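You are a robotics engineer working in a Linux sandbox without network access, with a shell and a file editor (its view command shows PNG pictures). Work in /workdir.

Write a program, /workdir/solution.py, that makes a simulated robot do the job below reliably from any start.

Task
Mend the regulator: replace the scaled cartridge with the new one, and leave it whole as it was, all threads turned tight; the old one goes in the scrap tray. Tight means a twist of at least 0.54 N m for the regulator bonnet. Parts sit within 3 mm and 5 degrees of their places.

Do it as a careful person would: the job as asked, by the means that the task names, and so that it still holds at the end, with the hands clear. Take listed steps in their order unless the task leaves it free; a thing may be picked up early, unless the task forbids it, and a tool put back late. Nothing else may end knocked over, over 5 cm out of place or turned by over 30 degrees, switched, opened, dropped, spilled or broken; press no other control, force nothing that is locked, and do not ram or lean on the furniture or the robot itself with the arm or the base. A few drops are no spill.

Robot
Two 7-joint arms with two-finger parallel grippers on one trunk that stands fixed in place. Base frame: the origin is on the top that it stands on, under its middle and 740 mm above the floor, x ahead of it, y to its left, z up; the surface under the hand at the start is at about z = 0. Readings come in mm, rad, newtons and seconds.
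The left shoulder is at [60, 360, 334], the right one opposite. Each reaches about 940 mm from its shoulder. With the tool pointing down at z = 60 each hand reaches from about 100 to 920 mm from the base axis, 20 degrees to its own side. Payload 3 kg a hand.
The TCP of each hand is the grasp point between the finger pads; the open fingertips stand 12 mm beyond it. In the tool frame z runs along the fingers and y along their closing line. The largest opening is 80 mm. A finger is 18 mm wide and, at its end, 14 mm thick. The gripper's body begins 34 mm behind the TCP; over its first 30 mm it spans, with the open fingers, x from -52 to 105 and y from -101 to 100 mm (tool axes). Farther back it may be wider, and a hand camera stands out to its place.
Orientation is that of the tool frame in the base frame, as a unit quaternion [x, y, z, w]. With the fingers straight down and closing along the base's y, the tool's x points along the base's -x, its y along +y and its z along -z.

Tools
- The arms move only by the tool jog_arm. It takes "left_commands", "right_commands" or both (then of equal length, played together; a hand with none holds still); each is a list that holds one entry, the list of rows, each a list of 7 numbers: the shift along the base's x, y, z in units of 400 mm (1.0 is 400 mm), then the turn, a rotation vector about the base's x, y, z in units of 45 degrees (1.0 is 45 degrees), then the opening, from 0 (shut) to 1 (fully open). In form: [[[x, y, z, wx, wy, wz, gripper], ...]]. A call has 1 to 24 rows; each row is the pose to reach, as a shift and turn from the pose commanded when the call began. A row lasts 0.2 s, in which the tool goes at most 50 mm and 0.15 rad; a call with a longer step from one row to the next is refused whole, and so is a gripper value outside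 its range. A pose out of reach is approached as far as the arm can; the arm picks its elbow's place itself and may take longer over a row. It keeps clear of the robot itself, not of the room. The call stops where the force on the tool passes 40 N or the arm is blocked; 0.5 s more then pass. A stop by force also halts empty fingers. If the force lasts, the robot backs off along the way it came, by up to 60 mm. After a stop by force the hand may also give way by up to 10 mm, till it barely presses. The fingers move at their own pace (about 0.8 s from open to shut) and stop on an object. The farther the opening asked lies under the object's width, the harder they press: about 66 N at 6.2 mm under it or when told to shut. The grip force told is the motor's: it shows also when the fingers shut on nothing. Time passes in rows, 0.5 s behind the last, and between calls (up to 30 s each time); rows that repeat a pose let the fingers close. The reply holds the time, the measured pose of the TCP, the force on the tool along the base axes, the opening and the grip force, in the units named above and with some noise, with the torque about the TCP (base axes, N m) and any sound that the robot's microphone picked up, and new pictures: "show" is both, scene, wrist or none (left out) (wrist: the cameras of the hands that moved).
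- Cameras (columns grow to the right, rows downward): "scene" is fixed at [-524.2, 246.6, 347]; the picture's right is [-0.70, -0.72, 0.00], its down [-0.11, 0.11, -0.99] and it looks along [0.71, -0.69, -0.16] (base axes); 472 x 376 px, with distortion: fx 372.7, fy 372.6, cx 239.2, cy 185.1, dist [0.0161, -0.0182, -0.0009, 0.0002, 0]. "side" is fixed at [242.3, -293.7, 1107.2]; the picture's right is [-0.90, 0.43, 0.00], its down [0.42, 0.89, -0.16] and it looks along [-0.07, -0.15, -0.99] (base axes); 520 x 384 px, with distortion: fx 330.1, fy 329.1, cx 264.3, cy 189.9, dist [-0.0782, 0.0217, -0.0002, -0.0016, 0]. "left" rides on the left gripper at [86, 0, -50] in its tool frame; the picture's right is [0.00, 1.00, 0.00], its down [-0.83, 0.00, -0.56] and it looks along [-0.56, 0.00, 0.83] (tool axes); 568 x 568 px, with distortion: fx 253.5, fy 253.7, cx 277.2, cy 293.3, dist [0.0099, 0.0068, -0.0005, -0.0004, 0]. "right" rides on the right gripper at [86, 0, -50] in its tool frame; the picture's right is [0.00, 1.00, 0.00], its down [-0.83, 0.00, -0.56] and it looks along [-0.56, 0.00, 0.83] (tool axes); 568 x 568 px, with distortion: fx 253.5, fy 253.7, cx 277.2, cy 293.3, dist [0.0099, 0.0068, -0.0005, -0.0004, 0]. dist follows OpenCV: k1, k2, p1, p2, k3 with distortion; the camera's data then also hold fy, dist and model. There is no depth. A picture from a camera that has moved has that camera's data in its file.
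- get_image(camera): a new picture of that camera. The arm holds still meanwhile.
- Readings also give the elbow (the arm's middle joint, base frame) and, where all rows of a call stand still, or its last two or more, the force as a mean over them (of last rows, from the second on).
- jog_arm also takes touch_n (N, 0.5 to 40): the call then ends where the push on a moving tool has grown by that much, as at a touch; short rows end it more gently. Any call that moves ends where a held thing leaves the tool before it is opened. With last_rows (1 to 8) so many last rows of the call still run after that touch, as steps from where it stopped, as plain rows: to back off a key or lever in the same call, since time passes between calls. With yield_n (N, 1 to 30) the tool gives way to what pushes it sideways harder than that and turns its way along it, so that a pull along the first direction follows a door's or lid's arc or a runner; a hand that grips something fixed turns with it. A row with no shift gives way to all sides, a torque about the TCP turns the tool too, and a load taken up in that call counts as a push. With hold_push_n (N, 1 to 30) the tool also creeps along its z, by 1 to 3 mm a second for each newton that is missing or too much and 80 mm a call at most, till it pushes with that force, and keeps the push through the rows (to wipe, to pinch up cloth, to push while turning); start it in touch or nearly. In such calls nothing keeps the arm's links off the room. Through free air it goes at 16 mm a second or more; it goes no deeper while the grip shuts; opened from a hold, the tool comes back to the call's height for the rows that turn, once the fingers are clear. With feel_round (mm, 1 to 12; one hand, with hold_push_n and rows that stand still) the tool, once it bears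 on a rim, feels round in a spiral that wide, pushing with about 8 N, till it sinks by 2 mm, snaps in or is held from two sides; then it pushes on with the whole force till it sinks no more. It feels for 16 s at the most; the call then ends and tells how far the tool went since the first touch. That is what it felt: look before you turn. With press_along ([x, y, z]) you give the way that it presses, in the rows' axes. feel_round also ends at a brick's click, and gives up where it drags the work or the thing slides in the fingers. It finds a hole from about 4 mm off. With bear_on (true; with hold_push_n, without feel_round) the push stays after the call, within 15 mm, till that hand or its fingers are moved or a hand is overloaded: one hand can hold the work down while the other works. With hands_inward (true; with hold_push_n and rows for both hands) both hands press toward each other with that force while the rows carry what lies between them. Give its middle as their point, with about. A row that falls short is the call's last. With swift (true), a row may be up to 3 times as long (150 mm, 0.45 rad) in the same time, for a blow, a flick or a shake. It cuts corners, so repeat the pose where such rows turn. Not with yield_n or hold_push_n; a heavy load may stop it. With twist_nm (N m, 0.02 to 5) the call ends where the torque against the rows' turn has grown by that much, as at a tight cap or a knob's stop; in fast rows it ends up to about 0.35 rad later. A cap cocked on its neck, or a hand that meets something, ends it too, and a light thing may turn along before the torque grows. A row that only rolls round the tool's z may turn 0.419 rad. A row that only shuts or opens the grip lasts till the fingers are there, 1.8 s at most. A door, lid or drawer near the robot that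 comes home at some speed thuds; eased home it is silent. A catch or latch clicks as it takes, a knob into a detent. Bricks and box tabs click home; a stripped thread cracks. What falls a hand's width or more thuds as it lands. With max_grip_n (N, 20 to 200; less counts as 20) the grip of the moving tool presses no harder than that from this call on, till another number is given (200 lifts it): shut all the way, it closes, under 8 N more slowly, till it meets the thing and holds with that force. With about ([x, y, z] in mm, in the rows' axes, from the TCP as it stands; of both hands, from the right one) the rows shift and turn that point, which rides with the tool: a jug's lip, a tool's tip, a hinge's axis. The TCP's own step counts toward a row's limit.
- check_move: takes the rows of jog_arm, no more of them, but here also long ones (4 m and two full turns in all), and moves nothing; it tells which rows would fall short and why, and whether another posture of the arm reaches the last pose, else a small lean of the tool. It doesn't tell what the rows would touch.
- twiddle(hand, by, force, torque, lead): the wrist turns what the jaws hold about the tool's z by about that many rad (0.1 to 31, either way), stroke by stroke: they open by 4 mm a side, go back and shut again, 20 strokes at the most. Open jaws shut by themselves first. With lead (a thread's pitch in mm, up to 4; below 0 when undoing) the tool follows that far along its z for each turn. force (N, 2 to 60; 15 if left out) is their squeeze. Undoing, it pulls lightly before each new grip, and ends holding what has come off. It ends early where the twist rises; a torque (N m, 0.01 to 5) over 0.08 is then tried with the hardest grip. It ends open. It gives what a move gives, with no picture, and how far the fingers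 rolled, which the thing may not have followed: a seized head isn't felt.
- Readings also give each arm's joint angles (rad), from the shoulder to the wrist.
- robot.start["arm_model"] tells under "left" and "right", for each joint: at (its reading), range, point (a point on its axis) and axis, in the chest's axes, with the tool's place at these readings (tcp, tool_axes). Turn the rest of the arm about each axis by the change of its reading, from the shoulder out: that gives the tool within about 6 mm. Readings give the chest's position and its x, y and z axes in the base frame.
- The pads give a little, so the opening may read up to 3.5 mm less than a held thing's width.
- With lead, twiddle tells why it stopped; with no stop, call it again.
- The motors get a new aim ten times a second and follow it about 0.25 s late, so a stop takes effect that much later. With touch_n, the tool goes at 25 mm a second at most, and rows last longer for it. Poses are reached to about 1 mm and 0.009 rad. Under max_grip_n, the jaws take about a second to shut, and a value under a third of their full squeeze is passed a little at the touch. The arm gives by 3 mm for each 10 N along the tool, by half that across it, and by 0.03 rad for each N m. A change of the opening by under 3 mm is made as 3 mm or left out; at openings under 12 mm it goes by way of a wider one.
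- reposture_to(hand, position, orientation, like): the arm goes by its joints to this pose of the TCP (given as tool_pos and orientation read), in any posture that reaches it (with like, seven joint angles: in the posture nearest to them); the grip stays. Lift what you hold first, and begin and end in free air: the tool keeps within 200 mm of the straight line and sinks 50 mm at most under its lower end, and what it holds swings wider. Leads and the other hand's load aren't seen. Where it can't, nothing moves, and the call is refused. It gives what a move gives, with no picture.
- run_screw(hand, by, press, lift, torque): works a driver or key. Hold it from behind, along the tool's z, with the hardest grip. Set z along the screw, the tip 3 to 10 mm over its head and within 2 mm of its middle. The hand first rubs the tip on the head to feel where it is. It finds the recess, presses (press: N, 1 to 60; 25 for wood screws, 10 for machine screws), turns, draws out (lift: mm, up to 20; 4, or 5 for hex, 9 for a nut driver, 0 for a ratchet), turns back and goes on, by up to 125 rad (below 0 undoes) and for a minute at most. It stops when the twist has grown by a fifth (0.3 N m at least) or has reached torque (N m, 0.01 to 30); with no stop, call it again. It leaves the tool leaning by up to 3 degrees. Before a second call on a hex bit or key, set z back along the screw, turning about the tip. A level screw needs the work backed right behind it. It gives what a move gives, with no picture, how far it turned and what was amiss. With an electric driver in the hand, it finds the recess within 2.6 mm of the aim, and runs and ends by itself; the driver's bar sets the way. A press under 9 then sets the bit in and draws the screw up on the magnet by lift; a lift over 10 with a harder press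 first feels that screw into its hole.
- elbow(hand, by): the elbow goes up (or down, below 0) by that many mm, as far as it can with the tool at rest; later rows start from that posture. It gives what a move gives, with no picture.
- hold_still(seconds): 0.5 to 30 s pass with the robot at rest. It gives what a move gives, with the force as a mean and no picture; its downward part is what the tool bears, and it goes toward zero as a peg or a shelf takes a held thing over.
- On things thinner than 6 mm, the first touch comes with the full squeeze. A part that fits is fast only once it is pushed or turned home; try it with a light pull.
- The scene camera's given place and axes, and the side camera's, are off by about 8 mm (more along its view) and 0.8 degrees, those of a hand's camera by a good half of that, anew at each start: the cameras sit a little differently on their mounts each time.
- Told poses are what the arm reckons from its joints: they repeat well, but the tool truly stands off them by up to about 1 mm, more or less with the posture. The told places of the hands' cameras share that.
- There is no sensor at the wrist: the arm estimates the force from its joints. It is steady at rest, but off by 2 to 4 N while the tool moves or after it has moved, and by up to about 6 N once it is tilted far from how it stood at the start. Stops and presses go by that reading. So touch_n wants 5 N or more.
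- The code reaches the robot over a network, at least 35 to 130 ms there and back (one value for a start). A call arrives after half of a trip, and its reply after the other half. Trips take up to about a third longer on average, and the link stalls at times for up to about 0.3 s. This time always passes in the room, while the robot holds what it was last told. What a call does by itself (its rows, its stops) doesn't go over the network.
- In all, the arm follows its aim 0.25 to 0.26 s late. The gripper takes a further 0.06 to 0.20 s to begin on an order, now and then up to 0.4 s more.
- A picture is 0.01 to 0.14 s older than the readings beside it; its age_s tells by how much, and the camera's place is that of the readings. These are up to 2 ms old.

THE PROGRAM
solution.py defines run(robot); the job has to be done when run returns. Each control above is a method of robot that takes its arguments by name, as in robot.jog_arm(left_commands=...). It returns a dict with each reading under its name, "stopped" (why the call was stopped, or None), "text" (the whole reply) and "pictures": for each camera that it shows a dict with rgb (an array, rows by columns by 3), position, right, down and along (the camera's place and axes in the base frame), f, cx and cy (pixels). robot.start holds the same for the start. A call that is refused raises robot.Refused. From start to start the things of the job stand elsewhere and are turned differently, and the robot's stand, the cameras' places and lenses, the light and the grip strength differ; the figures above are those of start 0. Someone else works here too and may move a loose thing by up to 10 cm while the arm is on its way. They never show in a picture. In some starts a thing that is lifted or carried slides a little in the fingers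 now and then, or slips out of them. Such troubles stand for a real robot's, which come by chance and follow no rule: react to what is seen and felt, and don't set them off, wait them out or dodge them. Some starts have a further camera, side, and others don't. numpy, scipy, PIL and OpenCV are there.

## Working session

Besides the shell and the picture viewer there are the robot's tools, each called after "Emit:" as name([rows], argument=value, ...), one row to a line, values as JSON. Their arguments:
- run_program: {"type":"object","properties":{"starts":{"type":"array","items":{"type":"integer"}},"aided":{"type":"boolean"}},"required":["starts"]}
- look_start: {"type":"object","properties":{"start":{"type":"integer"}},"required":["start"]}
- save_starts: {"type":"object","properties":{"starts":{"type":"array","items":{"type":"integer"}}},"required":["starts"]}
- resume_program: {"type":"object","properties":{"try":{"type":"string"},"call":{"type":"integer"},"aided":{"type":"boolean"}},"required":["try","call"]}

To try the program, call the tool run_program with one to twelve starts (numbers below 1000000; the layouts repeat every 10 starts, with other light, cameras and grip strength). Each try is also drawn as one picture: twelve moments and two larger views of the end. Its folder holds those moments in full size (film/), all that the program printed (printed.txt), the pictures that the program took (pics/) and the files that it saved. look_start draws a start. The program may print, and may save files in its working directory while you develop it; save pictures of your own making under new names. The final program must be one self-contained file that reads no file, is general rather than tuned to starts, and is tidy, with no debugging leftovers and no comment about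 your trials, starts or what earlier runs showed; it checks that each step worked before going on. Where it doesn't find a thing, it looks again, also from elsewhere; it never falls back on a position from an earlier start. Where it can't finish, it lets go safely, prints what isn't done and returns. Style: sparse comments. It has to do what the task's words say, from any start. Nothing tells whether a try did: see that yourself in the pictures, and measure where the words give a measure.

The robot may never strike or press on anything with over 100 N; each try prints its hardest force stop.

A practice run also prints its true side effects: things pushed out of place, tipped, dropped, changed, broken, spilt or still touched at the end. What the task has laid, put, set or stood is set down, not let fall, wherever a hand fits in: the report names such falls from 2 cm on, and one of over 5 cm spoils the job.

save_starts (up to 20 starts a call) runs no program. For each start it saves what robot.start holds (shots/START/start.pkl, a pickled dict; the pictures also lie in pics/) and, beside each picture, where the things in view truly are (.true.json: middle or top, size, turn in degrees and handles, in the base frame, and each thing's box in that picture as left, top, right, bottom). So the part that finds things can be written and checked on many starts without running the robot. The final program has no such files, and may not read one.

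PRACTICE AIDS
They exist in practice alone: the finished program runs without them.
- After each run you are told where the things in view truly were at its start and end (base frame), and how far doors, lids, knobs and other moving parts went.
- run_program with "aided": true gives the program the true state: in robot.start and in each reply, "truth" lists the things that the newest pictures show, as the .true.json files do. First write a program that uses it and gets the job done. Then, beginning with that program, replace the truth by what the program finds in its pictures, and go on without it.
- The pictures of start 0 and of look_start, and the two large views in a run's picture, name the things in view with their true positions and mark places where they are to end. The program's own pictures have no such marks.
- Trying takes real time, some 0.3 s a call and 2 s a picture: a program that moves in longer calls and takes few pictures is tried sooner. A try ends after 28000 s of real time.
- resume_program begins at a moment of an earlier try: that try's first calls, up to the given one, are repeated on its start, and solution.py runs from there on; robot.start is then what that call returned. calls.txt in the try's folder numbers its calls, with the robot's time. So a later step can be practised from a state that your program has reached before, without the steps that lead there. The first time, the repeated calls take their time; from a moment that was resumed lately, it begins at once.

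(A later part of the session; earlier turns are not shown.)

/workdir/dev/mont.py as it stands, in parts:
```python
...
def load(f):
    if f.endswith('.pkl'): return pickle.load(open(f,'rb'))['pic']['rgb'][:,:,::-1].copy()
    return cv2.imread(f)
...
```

View /workdir/view/a.png

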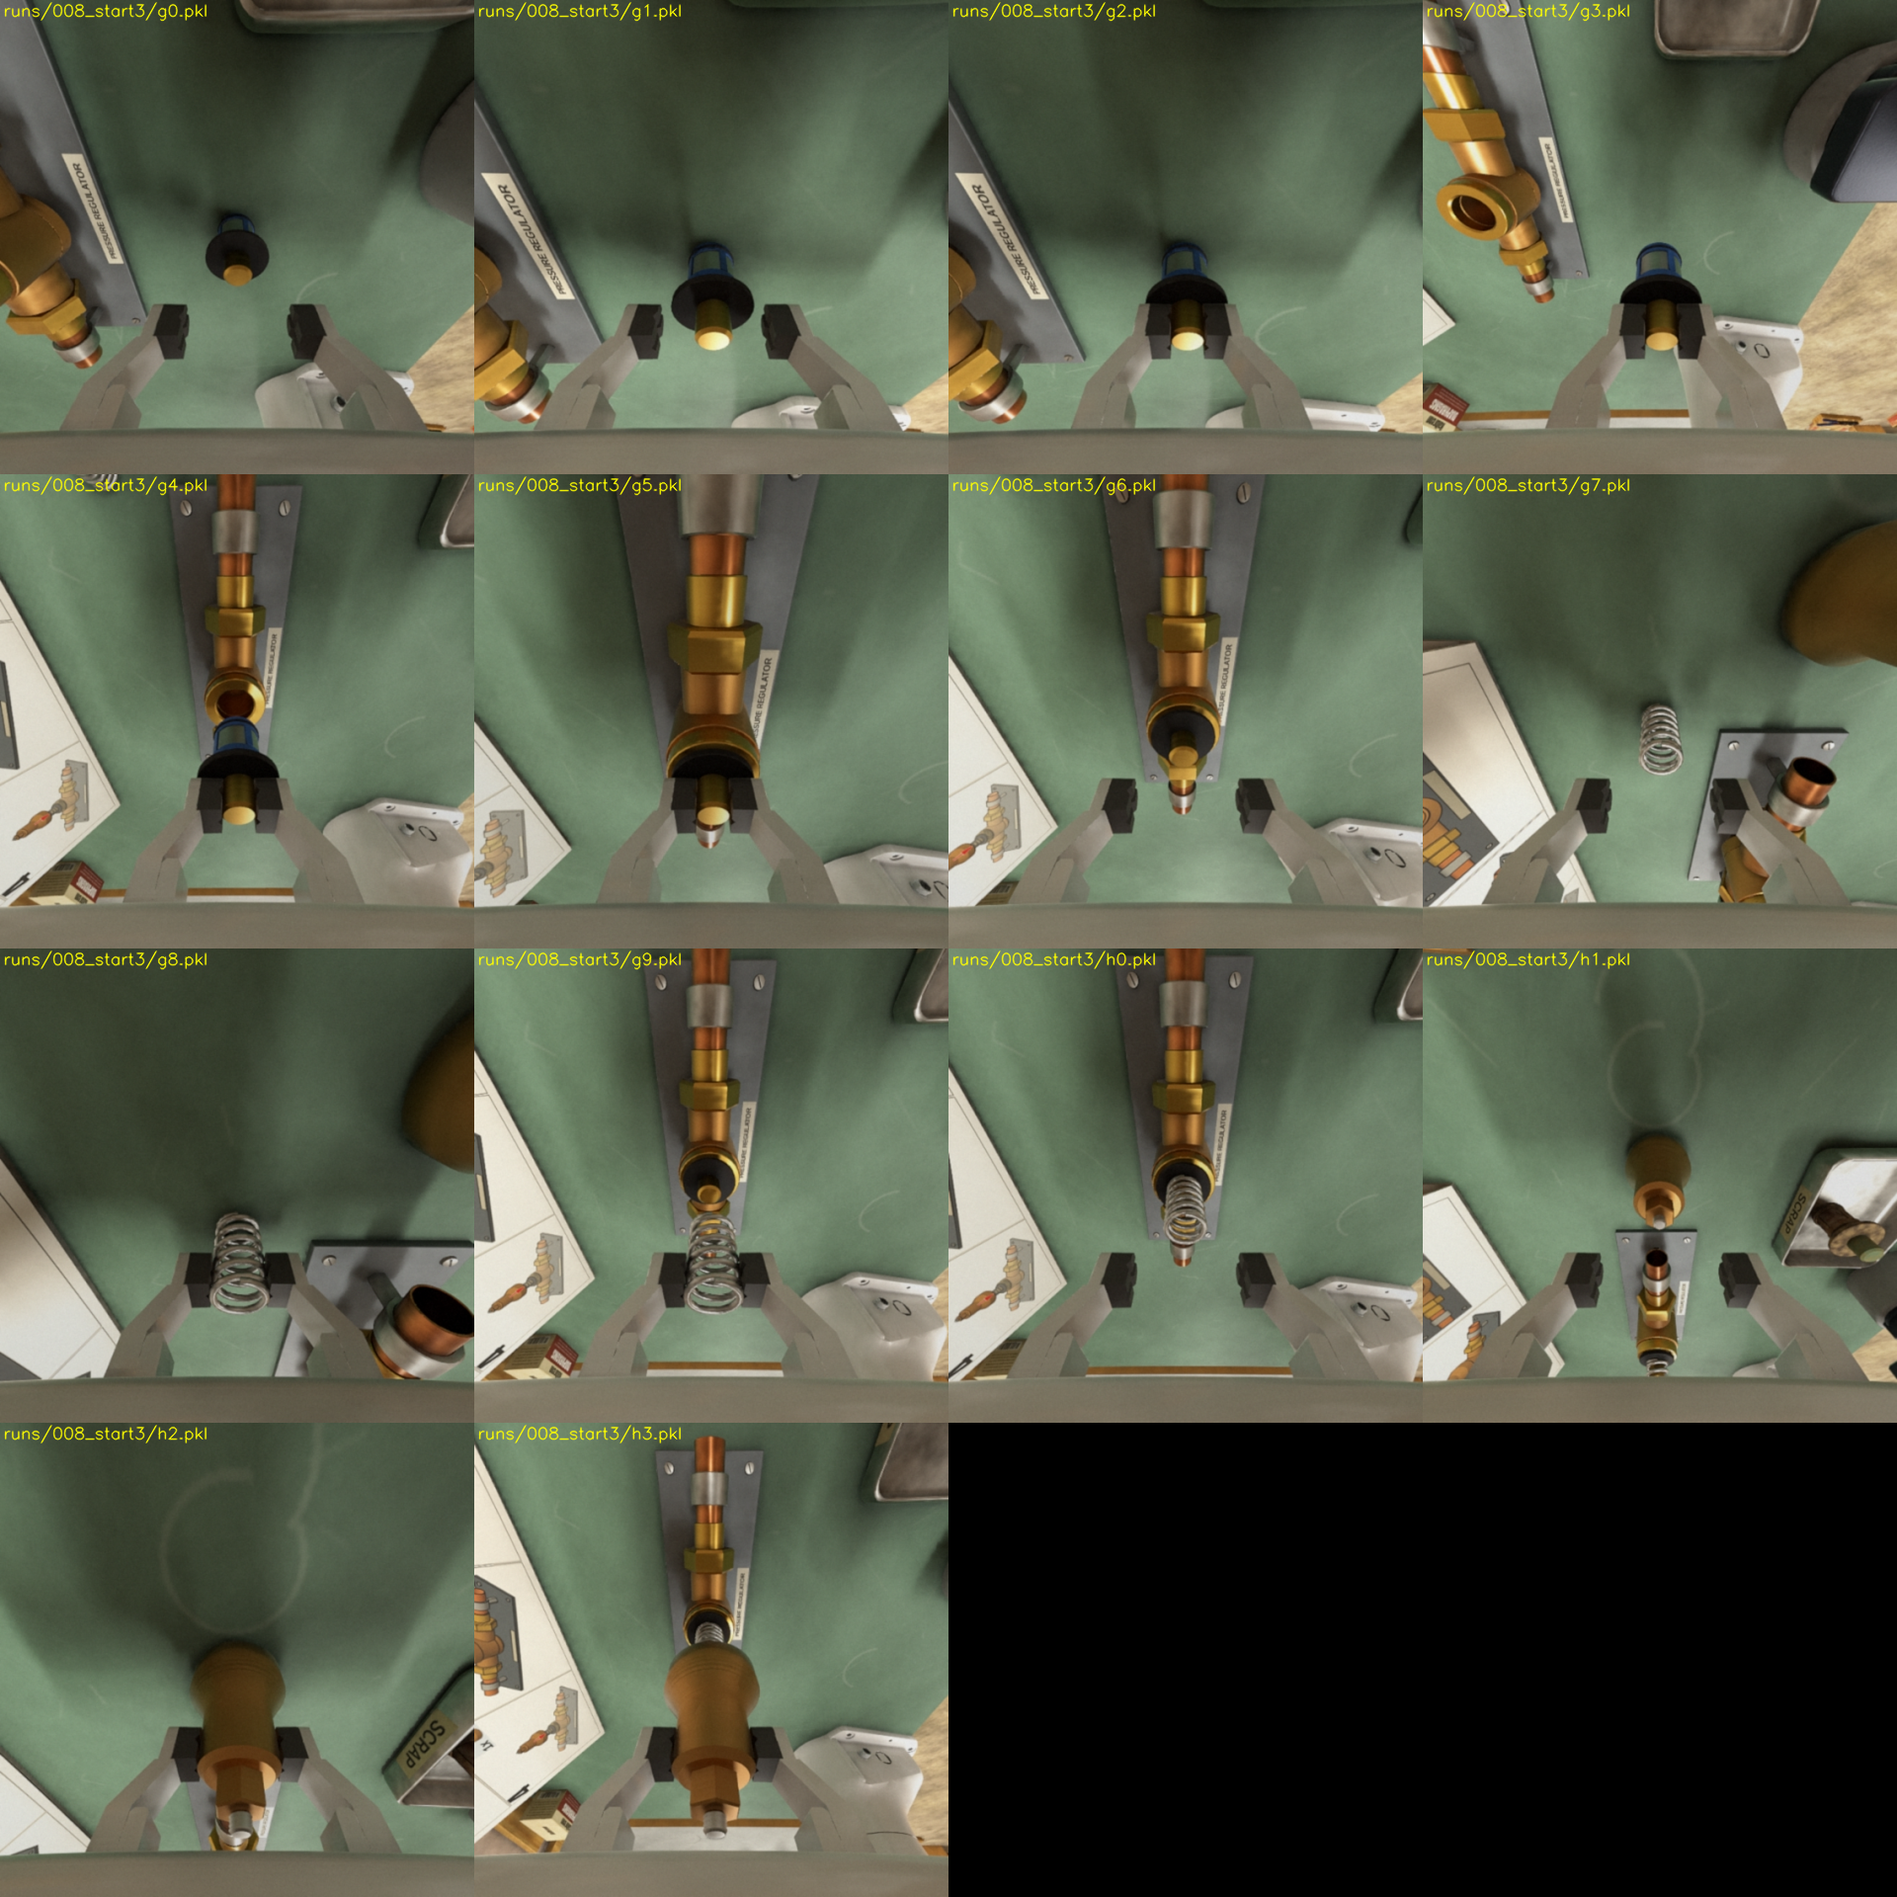

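```bash
cd /workdir; ls; ls dev runs shots; cat dev/base.py; cat dev/kin.py; cat dev/geo.py; cat dev/mont.py
```

```text
dev
pics
runs
shots
solution.py
start0
view
dev:
base.py
e1.py
e2.py
e3.py
e4.py
e5.py
e6.py
geo.py
kin.py
mont.py

runs:
002_start7
003_start3
004_start3
005_start3
006_start3
007_start3
008_start3

shots:
0
1
10
11
12
13
14
15
16
17
18
19
2
3
4
5
6
7
8
9
import numpy as np, cv2, pickle, time
from scipy.spatial.transform import Rotation as Rot

DOWN = np.diag([-1.0, 1.0, -1.0])
def rz(a): return Rot.from_rotvec([0, 0, a]).as_matrix()
def down(yaw=0.0, pitch=0.0):
    return rz(yaw) @ Rot.from_rotvec([0, pitch, 0]).as_matrix() @ DOWN

class Bot:
    def __init__(s, robot):
        s.r = robot; s.last = robot.start; s.grip = {'left': 1.0, 'right': 1.0}
        s.n = 0
        for h in s.grip:
            if s.last[h+'_finger_force'] > 5: s.grip[h] = 0.0
            else: s.grip[h] = min(1, s.last[h+'_finger_gap']/80)
    def pos(s, h): return np.array(s.last[h+'_tool_pos'], float)
    def rot(s, h): return Rot.from_quat(s.last[h+'_orientation']).as_matrix()
    def call(s, name, verbose=True, **kw):
        r = getattr(s.r, name)(**kw)
        if 'right_tool_pos' in r or 'left_tool_pos' in r: s.last = {**s.last, **r}
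        return r
    def brief(s, h, tag, r=None):
        l = s.last
        yaw = np.degrees(np.arctan2(-s.rot(h)[1,0], -s.rot(h)[0,0]))
        print(tag, 't', l['clock'], 'p', l[h+'_tool_pos'], 'yaw %.1f' % yaw, 'F', l[h+'_force'], 'T', l[h+'_ft_torque'], 'gap', l[h+'_finger_gap'], 'gf', l[h+'_finger_force'], 'q', l[h+'_joint angles'], 'stop', l['stopped'])
        if r is not None:
            extra = [x for x in r['text'].split('\n') if not x.startswith(('left_','right_','chest','clock'))]
            if extra: print('    ', extra)
    def rows(s, h, rows, tag='', **kw):
        r = s.call('jog_arm', **{h+'_commands': [[list(map(float, x)) for x in rows]]}, **kw)
        s.grip[h] = rows[-1][6]
        s.brief(h, tag, r)
        return r
    def move(s, h, p=None, R=None, g=None, step=45, astep=0.14, tag='move', settle=0, **kw):
        while True:
            p0, R0 = s.pos(h), s.rot(h)
            d = np.zeros(3) if p is None else np.array(p, float) - p0
            w = np.zeros(3) if R is None else Rot.from_matrix(R @ R0.T).as_rotvec()
            n = max(1, int(np.ceil(max(np.linalg.norm(d)/step, np.linalg.norm(w)/astep))))
            m = min(n, 24-settle)
            gg = s.grip[h] if g is None else g
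            rows = [[*(d*i/n/400), *(w*i/n/(np.pi/4)), gg] for i in range(1, m+1)]
            rows += [rows[-1]]*settle
            r = s.rows(h, rows, tag, **kw)
            if m == n or r['stopped']: return r
    def rel(s, h, d=(0,0,0), w=(0,0,0), g=None, n=1, hold=0, tag='rel', **kw):
        gg = s.grip[h] if g is None else g
        d = np.array(d, float); w = np.array(w, float)
        rows = [[*(d*i/n/400), *(w*i/n/(np.pi/4)), gg] for i in range(1, n+1)]
        rows += [rows[-1]]*hold
        return s.rows(h, rows, tag, **kw)
    def pic(s, cam, name=None):
        r = s.r.get_image(camera=cam)
        p = r['pictures'][cam]
        if name:
            pickle.dump({'pic': p, 'read': {k: v for k, v in s.last.items() if k not in ('pictures',)}, 'truth': r.get('truth')}, open(name+'.pkl', 'wb'))
        if 'truth' in r: s.truth = r['truth']
        return p
def thing(truth, name):
    if isinstance(truth, dict): truth = truth['things']
    for t in truth:
        if t['name'] == name: return t
import numpy as np
from scipy.spatial.transform import Rotation as Rot

def skew(a):
    return np.array([[0, -a[2], a[1]], [a[2], 0, -a[0]], [-a[1], a[0], 0]])

class Arm:
    def __init__(s, start, name):
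        m = start['arm_model'][name]
        s.name = name
        chest, A = np.array(start['chest position'], float), np.array(start['chest axes'], float)
        s.at, (s.lo, s.hi) = np.array(m['at']), np.array(m['range']).T
        s.point = np.array(m['point']) @ A + chest
        s.axis = np.array(m['axis']) @ A
        s.axis /= np.linalg.norm(s.axis, axis=1)[:, None]
        s.tcp = np.array(m['tcp']) @ A + chest
        s.tool = Rot.from_matrix((np.array(m['tool_axes']) @ A).T).as_matrix()
        s.K = np.array([skew(a) for a in s.axis]); s.KK = s.K @ s.K
        P, a = s.point, s.axis
        S, E, W = P[1], P[3], P[5]
        up = (P[2]-S)/np.linalg.norm(P[2]-S)
        fore = a[4]*np.sign(a[4] @ (W-E))
        side = -a[5] if name == 'left' else a[5]
        tz = s.tool[:, 2]; F = s.tcp - 207*tz
        T = lambda x, y, z: s.tcp + s.tool @ [x, y, z]
        caps = [(1, S-60*a[1], S+60*a[1], 65, 3), (2, S+90*up, S+225*up, 62, 3), (3, E-55*a[3], E+55*a[3], 60, 3),
                (4, W-310*fore, W-215*fore, 60, 3), (5, W-160*fore+65*side, W-60*fore+85*side, 42, 3), (5, W+80*side, W, 52, 3),
                (6, F-35*tz, F+65*tz, 50, 3),
                (7, T(0,-68,-66), T(0,68,-66), 38, 5), (7, T(0,-72,-56), T(0,72,-56), 30, 2), (7, T(0,0,-105), T(0,0,-105), 48, 1),
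                (7, T(40,0,-75), T(86,0,-54), 22, 3), (7, T(-40,0,-55), T(-40,0,-55), 22, 1)]
        s.link = np.concatenate([[c[0]]*c[4] for c in caps])
        s.ball = np.concatenate([np.linspace(c[1], c[2], c[4]) for c in caps])
        s.rad = np.concatenate([[c[3]]*c[4] for c in caps]).astype(float)
    def frames(s, q):
        q = np.atleast_2d(q); d = q - s.at; n = len(q)
        R = np.empty((n, 8, 3, 3)); t = np.zeros((n, 8, 3)); R[:, 0] = np.eye(3)
        for j in range(7):
            Rj = np.eye(3) + np.sin(d[:, j])[:, None, None]*s.K[j] + (1-np.cos(d[:, j]))[:, None, None]*s.KK[j]
            R[:, j+1] = R[:, j] @ Rj
            t[:, j+1] = t[:, j] + R[:, j] @ s.point[j] - R[:, j+1] @ s.point[j]
        return R, t
    def fk(s, q):
        R, t = s.frames(q)
        return R[:, 7] @ s.tcp + t[:, 7], R[:, 7] @ s.tool
    def balls(s, q):
        R, t = s.frames(q)
        return np.einsum('nkij,kj->nki', R[:, s.link], s.ball) + t[:, s.link]
    def jac(s, q):
        R, t = s.frames(q)
        p = R[:, 7] @ s.tcp + t[:, 7]
        ax = np.einsum('nkij,kj->nki', R[:, :7], s.axis); pt = np.einsum('nkij,kj->nki', R[:, :7], s.point) + t[:, :7]
        J = np.concatenate([np.cross(ax, p[:, None]-pt), ax], 2).transpose(0, 2, 1)
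        return p, R[:, 7] @ s.tool, J
    def ik(s, q, p, R, iters=30, L=300.0):
        q = np.array(np.atleast_2d(q), float)
        for _ in range(iters):
            p0, R0, J = s.jac(q)
            e = np.concatenate([(p-p0)/L, Rot.from_matrix(R @ R0.transpose(0, 2, 1)).as_rotvec()], 1)
            J[:, :3] /= L
            dq = (J.transpose(0, 2, 1) @ np.linalg.solve(J @ J.transpose(0, 2, 1) + 1e-4*np.eye(6), e[..., None]))[..., 0]
            dq *= np.minimum(1, 0.5/np.maximum(abs(dq).max(1), 1e-9))[:, None]
            q = np.clip(q+dq, s.lo, s.hi)
        return q, np.linalg.norm(e, axis=1)*L
import numpy as np, cv2, pickle, json, glob
def project(p, X):
    X = np.asarray(X, float)
    d = X - np.asarray(p['position'])
    z = d @ np.asarray(p['along']); zz = np.where(z > 1e-3, z, np.nan)
    x = d @ np.asarray(p['right']) / zz; y = d @ np.asarray(p['down']) / zz
    k1, k2, p1, p2, k3 = p.get('dist', np.zeros(5))
    r2 = x*x + y*y
    s = 1 + k1*r2 + k2*r2**2 + k3*r2**3
    s = np.where(r2 < 3.2, s, np.nan)
    xd = x*s + 2*p1*x*y + p2*(r2 + 2*x*x); yd = y*s + p1*(r2 + 2*y*y) + 2*p2*x*y
    return np.stack([p['f']*xd + p['cx'], p.get('fy', p['f'])*yd + p['cy']], -1)
def ortho(p, x0, x1, y0, y1, z=0, res=2.0, T=None):
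    xs = np.arange(x1, x0, -res); ys = np.arange(y1, y0, -res)
    X = np.stack(np.broadcast_arrays(xs[:, None], ys[None, :], z), -1).astype(float)
    if T is not None: X = X @ T[0].T + T[1]
    uv = np.nan_to_num(project(p, X), nan=-10).astype(np.float32)
    return cv2.remap(np.ascontiguousarray(p['rgb']), uv[..., 0], uv[..., 1], cv2.INTER_LINEAR)
def loadpic(path):
    p = json.load(open(path.replace('.png', '.json')))
    for k in ('position','right','down','along','dist'):
        if k in p: p[k] = np.array(p[k], float)
    p['rgb'] = cv2.imread(path)[:, :, ::-1].copy()
    return p
def truth(s):
    seen = {}
    for f in glob.glob(f'/workdir/shots/{s}/pics/*.true.json'):
        for t in json.load(open(f))['things']: seen[t['name']] = t
    return seen
def rz(a):
    c, s = np.cos(a), np.sin(a); return np.array([[c, -s, 0], [s, c, 0], [0, 0, 1]])
def draw(im, p, pts, col=(0,255,255), k=1, closed=False):
    uv = project(p, pts)
    uv = (uv + 0.5) * k - 0.5
    if closed: uv = np.vstack([uv, uv[:1]])
    for a, b in zip(uv[:-1], uv[1:]):
        if np.isfinite(a).all() and np.isfinite(b).all() and abs(a).max() < 1e4 and abs(b).max() < 1e4:
            cv2.line(im, tuple((a*16).astype(int)), tuple((b*16).astype(int)), col, 1, cv2.LINE_AA, 4)
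def circ(c, r, n=48):
    a = np.linspace(0, 2*np.pi, n+1)
    return np.stack([c[0]+r*np.cos(a), c[1]+r*np.sin(a), c[2]+0*a], -1)
def seg(a, b, n=20): return np.linspace(np.array(a, float), np.array(b, float), n)
def box(im, p, lo, hi, col=(0,255,255), k=1, T=None):
    import itertools
    C = list(itertools.product(*zip(lo, hi)))
    for i, a in enumerate(C):
        for b in C[i+1:]:
            if sum(x != y for x, y in zip(a, b)) == 1:
                s = seg(a, b)
                if T is not None: s = s @ T[0].T + T[1]
                draw(im, p, s, col, k)
def big(p, k): return cv2.resize(np.ascontiguousarray(p['rgb'][:, :, ::-1]), None, fx=k, fy=k, interpolation=cv2.INTER_CUBIC)
def ray(p, uv):
    K = np.array([[p['f'],0,p['cx']],[0,p.get('fy',p['f']),p['cy']],[0,0,1]])
    xy = cv2.undistortPoints(np.array(uv, float).reshape(-1,1,2), K, np.array(p['dist'], float)).reshape(-1,2)
    return xy[:, :1]*np.asarray(p['right']) + xy[:, 1:]*np.asarray(p['down']) + np.asarray(p['along'])
def onplane(p, uv, z):
    d = ray(p, uv); o = np.asarray(p['position'])
    return o + d*((z-o[2])/d[:, 2:])
import sys, cv2, numpy as np, pickle, os
def load(f):
    if f.endswith('.pkl'): return pickle.load(open(f,'rb'))['pic']['rgb'][:,:,::-1].copy()
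    return cv2.imread(f)
def mont(ims, out, cols=3, size=None, labels=None):
    hs=max(i.shape[0] for i in ims); ws=max(i.shape[1] for i in ims)
    cells=[]
    for k,i in enumerate(ims):
        c=np.zeros((hs,ws,3),np.uint8); c[:i.shape[0],:i.shape[1]]=i
        if size: c=cv2.resize(c,(size,int(size*hs/ws)),interpolation=cv2.INTER_CUBIC if size>ws else cv2.INTER_AREA)
        if labels: cv2.putText(c,labels[k],(3,16),0,0.55,(0,255,255),1,cv2.LINE_AA)
        cells.append(c)
    while len(cells)%cols: cells.append(np.zeros_like(cells[0]))
    cv2.imwrite(out,np.vstack([np.hstack(cells[i:i+cols]) for i in range(0,len(cells),cols)]))
if __name__=='__main__':
    out,cols,size=sys.argv[1],int(sys.argv[2]),int(sys.argv[3]); fs=sys.argv[4:]
    mont([load(f) for f in fs],out,cols,size or None,['/'.join(f.split('/')[-3:]).replace('/pics','')[-34:] for f in fs])
```

```bash
cd /workdir; cat shots/3/pics/*right*.true.json | head -150; cat dev/e6.py
```

```text
{"time_s": 0.0, "things": [{"name": "new cartridge", "centre": [165.0, 62.0, 28.0], "size": [40.0, 40.0, 56.0], "yaw": -28.0, "tilt": 0, "foot_top_z": [0.0, 56.0]}, {"name": "regulator bonnet", "centre": [301.0, 50.0, 106.0], "size": [54.0, 54.0, 82.0], "yaw": -90.0, "tilt": 0, "foot_top_z": [65.0, 147.0]}, {"name": "scrap tray", "top": [116.0, -109.0, 4.0], "size": [120.0, 90.0], "yaw": 89.0}, {"name": "leaflet", "centre": [583.0, 70.0, 133.0], "size": [420.0, 193.0, 265.0], "yaw": -90.0, "tilt": 0, "foot_top_z": [0.0, 265.0], "box": [273, 77, 577, 301]}, {"name": "diaphragm box", "centre": [661.0, 550.0, 30.0], "size": [120.0, 70.0, 60.0], "yaw": -86.0, "tilt": 0, "foot_top_z": [0.0, 60.0]}, {"name": "bonnet spanner", "centre": [451.0, -310.0, 22.0], "size": [213.0, 38.0, 10.0], "yaw": 0.0, "tilt": 2, "foot_top_z":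 [17.0, 28.0], "handles": [[452.0, -311.0, 22.0]], "box": [104, -5, 165, 150]}, {"name": "tool rest", "centre": [451.0, -310.0, 10.0], "size": [102.0, 50.0, 20.0], "yaw": 0.0, "tilt": 0, "foot_top_z": [0.0, 20.0], "box": [97, -6, 166, 100]}]}def show(b, *names):
    for n in names:
        t = thing(b.last['truth'], n)
        print('   TRUE', n, t and (t.get('centre'), t['yaw'], t.get('tilt'), t.get('foot_top_z')))
def run(robot):
    b = Bot(robot)
    h = 'right'
    B = np.array([301.2, 49.7]); C = np.array([165, 62.])
    b.move(h, [*C, 180], down(np.pi/2))
    b.move(h, [*C, 90], down(np.pi/2), settle=2); b.pic(h, 'g0')
    b.move(h, [*C, 54], down(np.pi/2), settle=2, step=15); b.pic(h, 'g1')
    b.rel(h, g=0, hold=4, max_grip_n=200, tag='grip new'); b.pic(h, 'g2'); show(b, 'new cartridge')
    b.rel(h, d=(0,0,110), n=4, hold=2); b.pic(h, 'g3'); show(b, 'new cartridge')
    b.move(h, [*B, 160], down(np.pi/2), settle=2); b.pic(h, 'g4')
    for off in [(4,0),(3,0),(2,0),(-2,0),(0,2),(0,-2),(1,0),(0,0)]:
        b.move(h, [*(B+off), 136], down(np.pi/2), settle=2, tag='OFF %s' % (off,))
        r = b.rel(h, d=(0,0,-18), n=9, touch_n=6, tag='  down')
        b.rel(h, hold=3, tag='  hold')
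        b.rel(h, d=(0,0,136-b.pos(h)[2]), n=2, hold=1, tag='  up')
    for i in range(24):
        b.rel(h, d=(0,0,-2 if i < 20 else -3), hold=2, tag='push')
        if b.last[h+'_force'][2] > 28: break
    b.pic(h, 'g5'); show(b, 'new cartridge')
    b.rel(h, g=0.6, hold=3, tag='open')
    b.rel(h, d=(0,0,40), n=2, hold=2); b.pic(h, 'g6'); show(b, 'new cartridge')
    b.move(h, [*B, 170], down(np.pi/2))
    S = np.array([390, -89.4])
    b.move(h, [*S, 170], down(np.pi/2))
    b.move(h, [*S, 70], down(np.pi/2), settle=2); b.pic(h, 'g7')
    b.move(h, [*S, 34], down(np.pi/2), settle=2, step=15)
    b.rel(h, g=0, hold=4, max_grip_n=200, tag='grip spring'); b.pic(h, 'g8'); show(b, 'regulator spring')
    b.rel(h, d=(0,0,130), n=4, hold=2)
    b.move(h, [*B, 160], down(np.pi/2), settle=2); b.pic(h, 'g9')
    for off in [(4,0),(3,0),(2,0),(-2,0),(0,2),(0,-2),(1,0),(0,0)]:
        b.move(h, [*(B+off), 134], down(np.pi/2), settle=2, tag='OFF %s' % (off,))
        r = b.rel(h, d=(0,0,-26), n=13, touch_n=6, tag='  down')
        b.rel(h, hold=3, tag='  hold')
        if off != (0,0): b.rel(h, d=(0,0,134-b.pos(h)[2]), n=2, hold=1, tag='  up')
    b.rel(h, g=0.6, hold=3, tag='open')
    b.rel(h, d=(0,0,40), n=2, hold=2); b.pic(h, 'h0'); show(b, 'regulator spring')
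    b.move(h, [*B, 220], down(np.pi/2))
    S = np.array([300, -159.7])
    b.move(h, [*S, 220], down(np.pi/2))
    b.move(h, [*S, 120], down(np.pi/2), settle=2, g=0.7); b.pic(h, 'h1')
    b.move(h, [*S, 55], down(np.pi/2), settle=2, step=15)
    b.rel(h, g=0, hold=4, max_grip_n=200, tag='grip bonnet'); b.pic(h, 'h2'); show(b, 'regulator bonnet')
    b.move(h, [*S, 200], down(np.pi/2))
    b.move(h, [*B, 200], down(np.pi/2), settle=2); b.pic(h, 'h3')
    for off in [(4,0),(3,0),(2,0),(-2,0),(0,2),(0,-2),(1,0),(0,0)]:
        b.move(h, [*(B+off), 185], down(np.pi/2), settle=2, tag='OFF %s' % (off,))
        r = b.rel(h, d=(0,0,-66), n=22, touch_n=6, tag='  down')
        b.rel(h, hold=3, tag='  hold'); show(b, 'regulator bonnet')
        if off != (0,0): b.rel(h, d=(0,0,185-b.pos(h)[2]), n=4, hold=1, tag='  up')
```

```bash
cd /workdir; ls runs/*/ shots/3/pics; python3 dev/mont.py view/m1.png 4 480 runs/003_start3/a*.pkl
```

```text
runs/002_start7/:
pics

runs/003_start3/:
a1.pkl
a2.pkl
a3.pkl
a4.pkl
a5.pkl
a6.pkl
a7.pkl
a8.pkl
calls.txt
film
film.png
pics
printed.txt
solution.py

runs/004_start3/:
b0.pkl
b1.pkl
b2.pkl
b3.pkl
b4.pkl
calls.txt
film
film.png
pics
printed.txt
solution.py

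runs/005_start3/:
c0.pkl
c1.pkl
c2.pkl
c3.pkl
c4.pkl
c5.pkl
c6.pkl
c7.pkl
calls.txt
d1.pkl
d2.pkl
d3.pkl
d4.pkl
film
film.png
pics
printed.txt
solution.py

runs/006_start3/:
calls.txt
e0.pkl
e1.pkl
e2.pkl
e3.pkl
e4.pkl
e5.pkl
e6.pkl
e7.pkl
e8.pkl
e9.pkl
f0.pkl
f1.pkl
f2.pkl
f3.pkl
f4.pkl
film
film.png
pics
printed.txt
solution.py

runs/007_start3/:
calls.txt
film
film.png
pics
printed.txt
solution.py

runs/008_start3/:
calls.txt
film
film.png
g0.pkl
g1.pkl
g2.pkl
g3.pkl
g4.pkl
g5.pkl
g6.pkl
g7.pkl
g8.pkl
g9.pkl
h0.pkl
h1.pkl
h2.pkl
h3.pkl
pics
printed.txt
solution.py

shots/3/pics:
000_left.json
000_left.png
000_left.true.json
000_right.json
000_right.png
000_right.true.json
000_scene.json
000_scene.png
000_scene.true.json
000_side.json
000_side.png
000_side.true.json
```

View /workdir/view/m1.png

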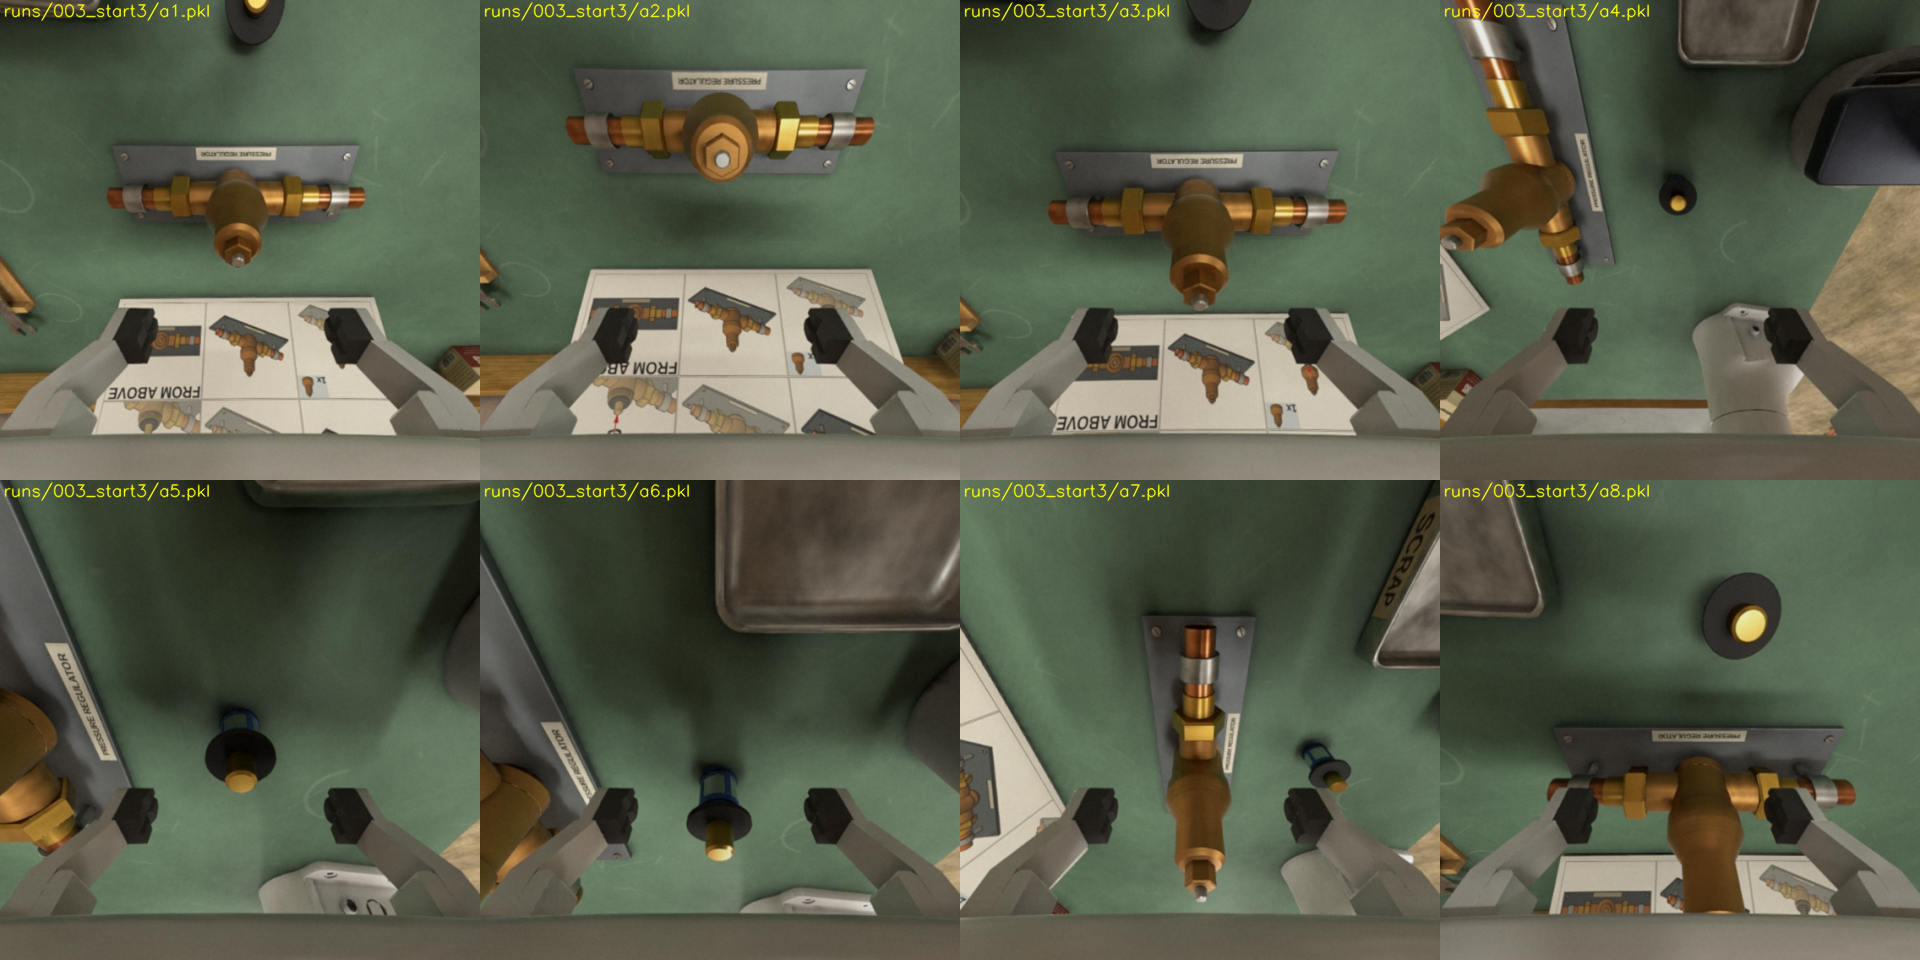

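```bash
cd /workdir; f=""; for s in 0 1 2 3 4; do f="$f shots/$s/pics/000_left.png shots/$s/pics/000_right.png shots/$s/pics/000_scene.png"; if [ -f shots/$s/pics/000_side.png ]; then f="$f shots/$s/pics/000_side.png"; else f="$f shots/$s/pics/000_scene.png"; fi; done; python3 dev/mont.py view/m1.png 4 400 $f
f=""; for s in 5 6 7 8 9; do f="$f shots/$s/pics/000_left.png shots/$s/pics/000_right.png shots/$s/pics/000_scene.png"; if [ -f shots/$s/pics/000_side.png ]; then f="$f shots/$s/pics/000_side.png"; else f="$f shots/$s/pics/000_scene.png"; fi; done; python3 dev/mont.py view/m2.png 4 400 $f
python3 - <<'E'
import pickle, numpy as np
for s in range(20):
    d=pickle.load(open(f'shots/{s}/start.pkl','rb'))
    print(s, d['left_tool_pos'], d['right_tool_pos'], list(d['pictures']), np.round(d['left_joint angles'],2), np.round(d['right_joint angles'],2), d['chest position'])
E
```

```text
0 [478.8, -77.8, 357.5] [298.7, -423.0, 331.9] ['scene', 'right', 'left', 'side'] [ 0.08  0.22  0.79  1.8  -0.17  1.2   0.92] [ 0.09 -1.09 -0.3   2.88 -0.28  1.34  0.01] [-0.1, -0.1, 333.9]
1 [535.1, -93.0, 324.2] [362.4, -552.2, 431.1] ['scene', 'right', 'left', 'side'] [ 0.75  0.34  0.02  1.63 -0.    1.17  0.77] [-0.49 -0.64 -0.06  2.42 -0.04  1.36 -0.53] [-0.1, -0.2, 333.8]
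2 [482.6, -46.7, 400.0] [405.7, -567.0, 418.0] ['scene', 'right', 'left', 'side'] [ 0.61  0.08  0.16  1.79 -0.01  1.27  0.78] [-0.5  -0.49 -0.04  2.34 -0.02  1.29 -0.52] [-0.1, -0.1, 334.0]
3 [589.6, 376.1, 392.4] [603.2, -133.4, 377.5] ['scene', 'right', 'left', 'side'] [-0.02 -0.09 -0.01  2.02 -0.    1.21 -0.03] [ 0.31  0.09  0.09  1.83 -0.01  1.22  0.4 ] [-0.1, 0.1, 334.1]
4 [481.4, -60.8, 368.9] [296.4, -438.1, 425.3] ['scene', 'right', 'left', 'side'] [ 0.71  0.12  0.08  1.82 -0.01  1.2   0.79] [-0.25 -1.03 -0.04  2.64 -0.04  1.52 -0.27] [-0.1, -0.1, 333.9]
5 [537.5, 351.7, 347.2] [513.0, -55.6, 351.4] ['scene', 'right', 'left', 'side'] [ 0.01 -0.22  0.    2.28  0.    1.08  0.02] [ 0.51 -0.02  0.09  2.04  0.    1.12  0.59] [0.1, 0.0, 333.8]
6 [477.0, 495.4, 392.3] [477.2, 87.8, 398.9] ['scene', 'right', 'left', 'side'] [-0.32 -0.37  0.01  2.31  0.    1.21 -0.31] [ 0.74  0.16  0.09  1.69 -0.01  1.29  0.83] [0.0, -0.2, 334.0]
7 [502.8, 249.9, 418.6] [481.6, -214.2, 381.6] ['scene', 'right', 'left', 'side'] [ 0.1  -0.33  0.13  2.19  0.04  1.27  0.21] [ 0.15 -0.35  0.17  2.3   0.06  1.18  0.28] [0.2, -0.0, 334.2]
8 [484.4, -27.2, 409.5] [383.4, -475.9, 332.1] ['scene', 'right', 'left', 'side'] [ 0.62  0.04  0.13  1.82 -0.    1.28  0.74] [-0.34 -0.65 -0.    2.68 -0.    1.11 -0.34] [0.1, -0.1, 333.9]
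9 [484.5, -33.7, 422.6] [302.3, -435.9, 384.5] ['scene', 'right', 'left', 'side'] [ 0.62  0.05  0.13  1.77 -0.01  1.32  0.75] [-0.21 -1.03 -0.07  2.75 -0.06  1.42 -0.24] [0.0, 0.0, 334.0]
10 [561.6, -47.4, 358.5] [394.1, -558.8, 355.2] ['scene', 'right', 'left', 'side'] [ 0.56  0.29  0.15  1.62 -0.04  1.24  0.71] [-0.54 -0.51 -0.    2.52  0.    1.13 -0.54] [0.1, -0.1, 333.9]
11 [583.0, -49.0, 333.8] [425.0, -457.6, 401.0] ['scene', 'right', 'left', 'side'] [ 0.61  0.36  0.06  1.58 -0.02  1.21  0.68] [-0.22 -0.57 -0.03  2.45 -0.02  1.27 -0.25] [0.0, 0.0, 333.9]
12 [527.4, -88.0, 321.6] [349.5, -508.3, 429.5] ['scene', 'right', 'left', 'side'] [ 0.67  0.31  0.11  1.68 -0.04  1.15  0.79] [-0.36 -0.75 -0.09  2.49 -0.06  1.4  -0.41] [0.0, -0.1, 334.0]
13 [499.9, 228.5, 368.6] [581.6, -118.6, 340.3] ['scene', 'right', 'left', 'side'] [ 0.15 -0.3   0.13  2.29  0.04  1.14  0.26] [ 0.35  0.08  0.09  1.95 -0.01  1.11  0.44] [-0.0, 0.0, 334.1]
14 [524.0, -19.1, 350.2] [352.1, -437.6, 415.8] ['scene', 'right', 'left', 'side'] [ 0.48  0.14  0.22  1.84 -0.04  1.16  0.71] [-0.2  -0.83 -0.05  2.58 -0.04  1.4  -0.22] [0.1, 0.0, 334.0]
15 [523.2, 321.2, 351.2] [512.1, -68.3, 325.2] ['scene', 'right', 'left', 'side'] [-0.   -0.26  0.08  2.31  0.02  1.1   0.07] [-0.29 -0.03  0.86  2.11  0.03  1.05  0.55] [-0.1, -0.0, 333.9]
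16 [452.7, 482.4, 385.6] [556.6, 64.7, 322.3] ['scene', 'right', 'left', 'side'] [-0.3  -0.45 -0.    2.4  -0.    1.2  -0.3 ] [ 0.62  0.33  0.1   1.65 -0.04  1.16  0.73] [-0.0, 0.0, 333.9]
17 [587.3, 286.7, 375.4] [601.5, -312.3, 341.0] ['scene', 'right', 'left', 'side'] [ 0.08 -0.08  0.06  2.04  0.    1.17  0.13] [ 0.07 -0.02  0.02  2.07  0.    1.09  0.09] [-0.3, -0.1, 334.2]
18 [477.9, -82.7, 404.6] [322.1, -495.3, 430.8] ['scene', 'right', 'left', 'side'] [ 0.62  0.15  0.21  1.69 -0.03  1.3   0.84] [-0.42 -0.86 -0.04  2.55 -0.03  1.44 -0.44] [-0.0, -0.1, 334.1]
19 [485.1, -2.4, 364.7] [315.8, -463.4, 373.5] ['scene', 'right', 'left', 'side'] [ 0.6   0.01  0.1   1.97 -0.    1.16  0.71] [-0.3  -0.94 -0.06  2.74 -0.05  1.34 -0.33] [-0.1, -0.1, 333.9]
```

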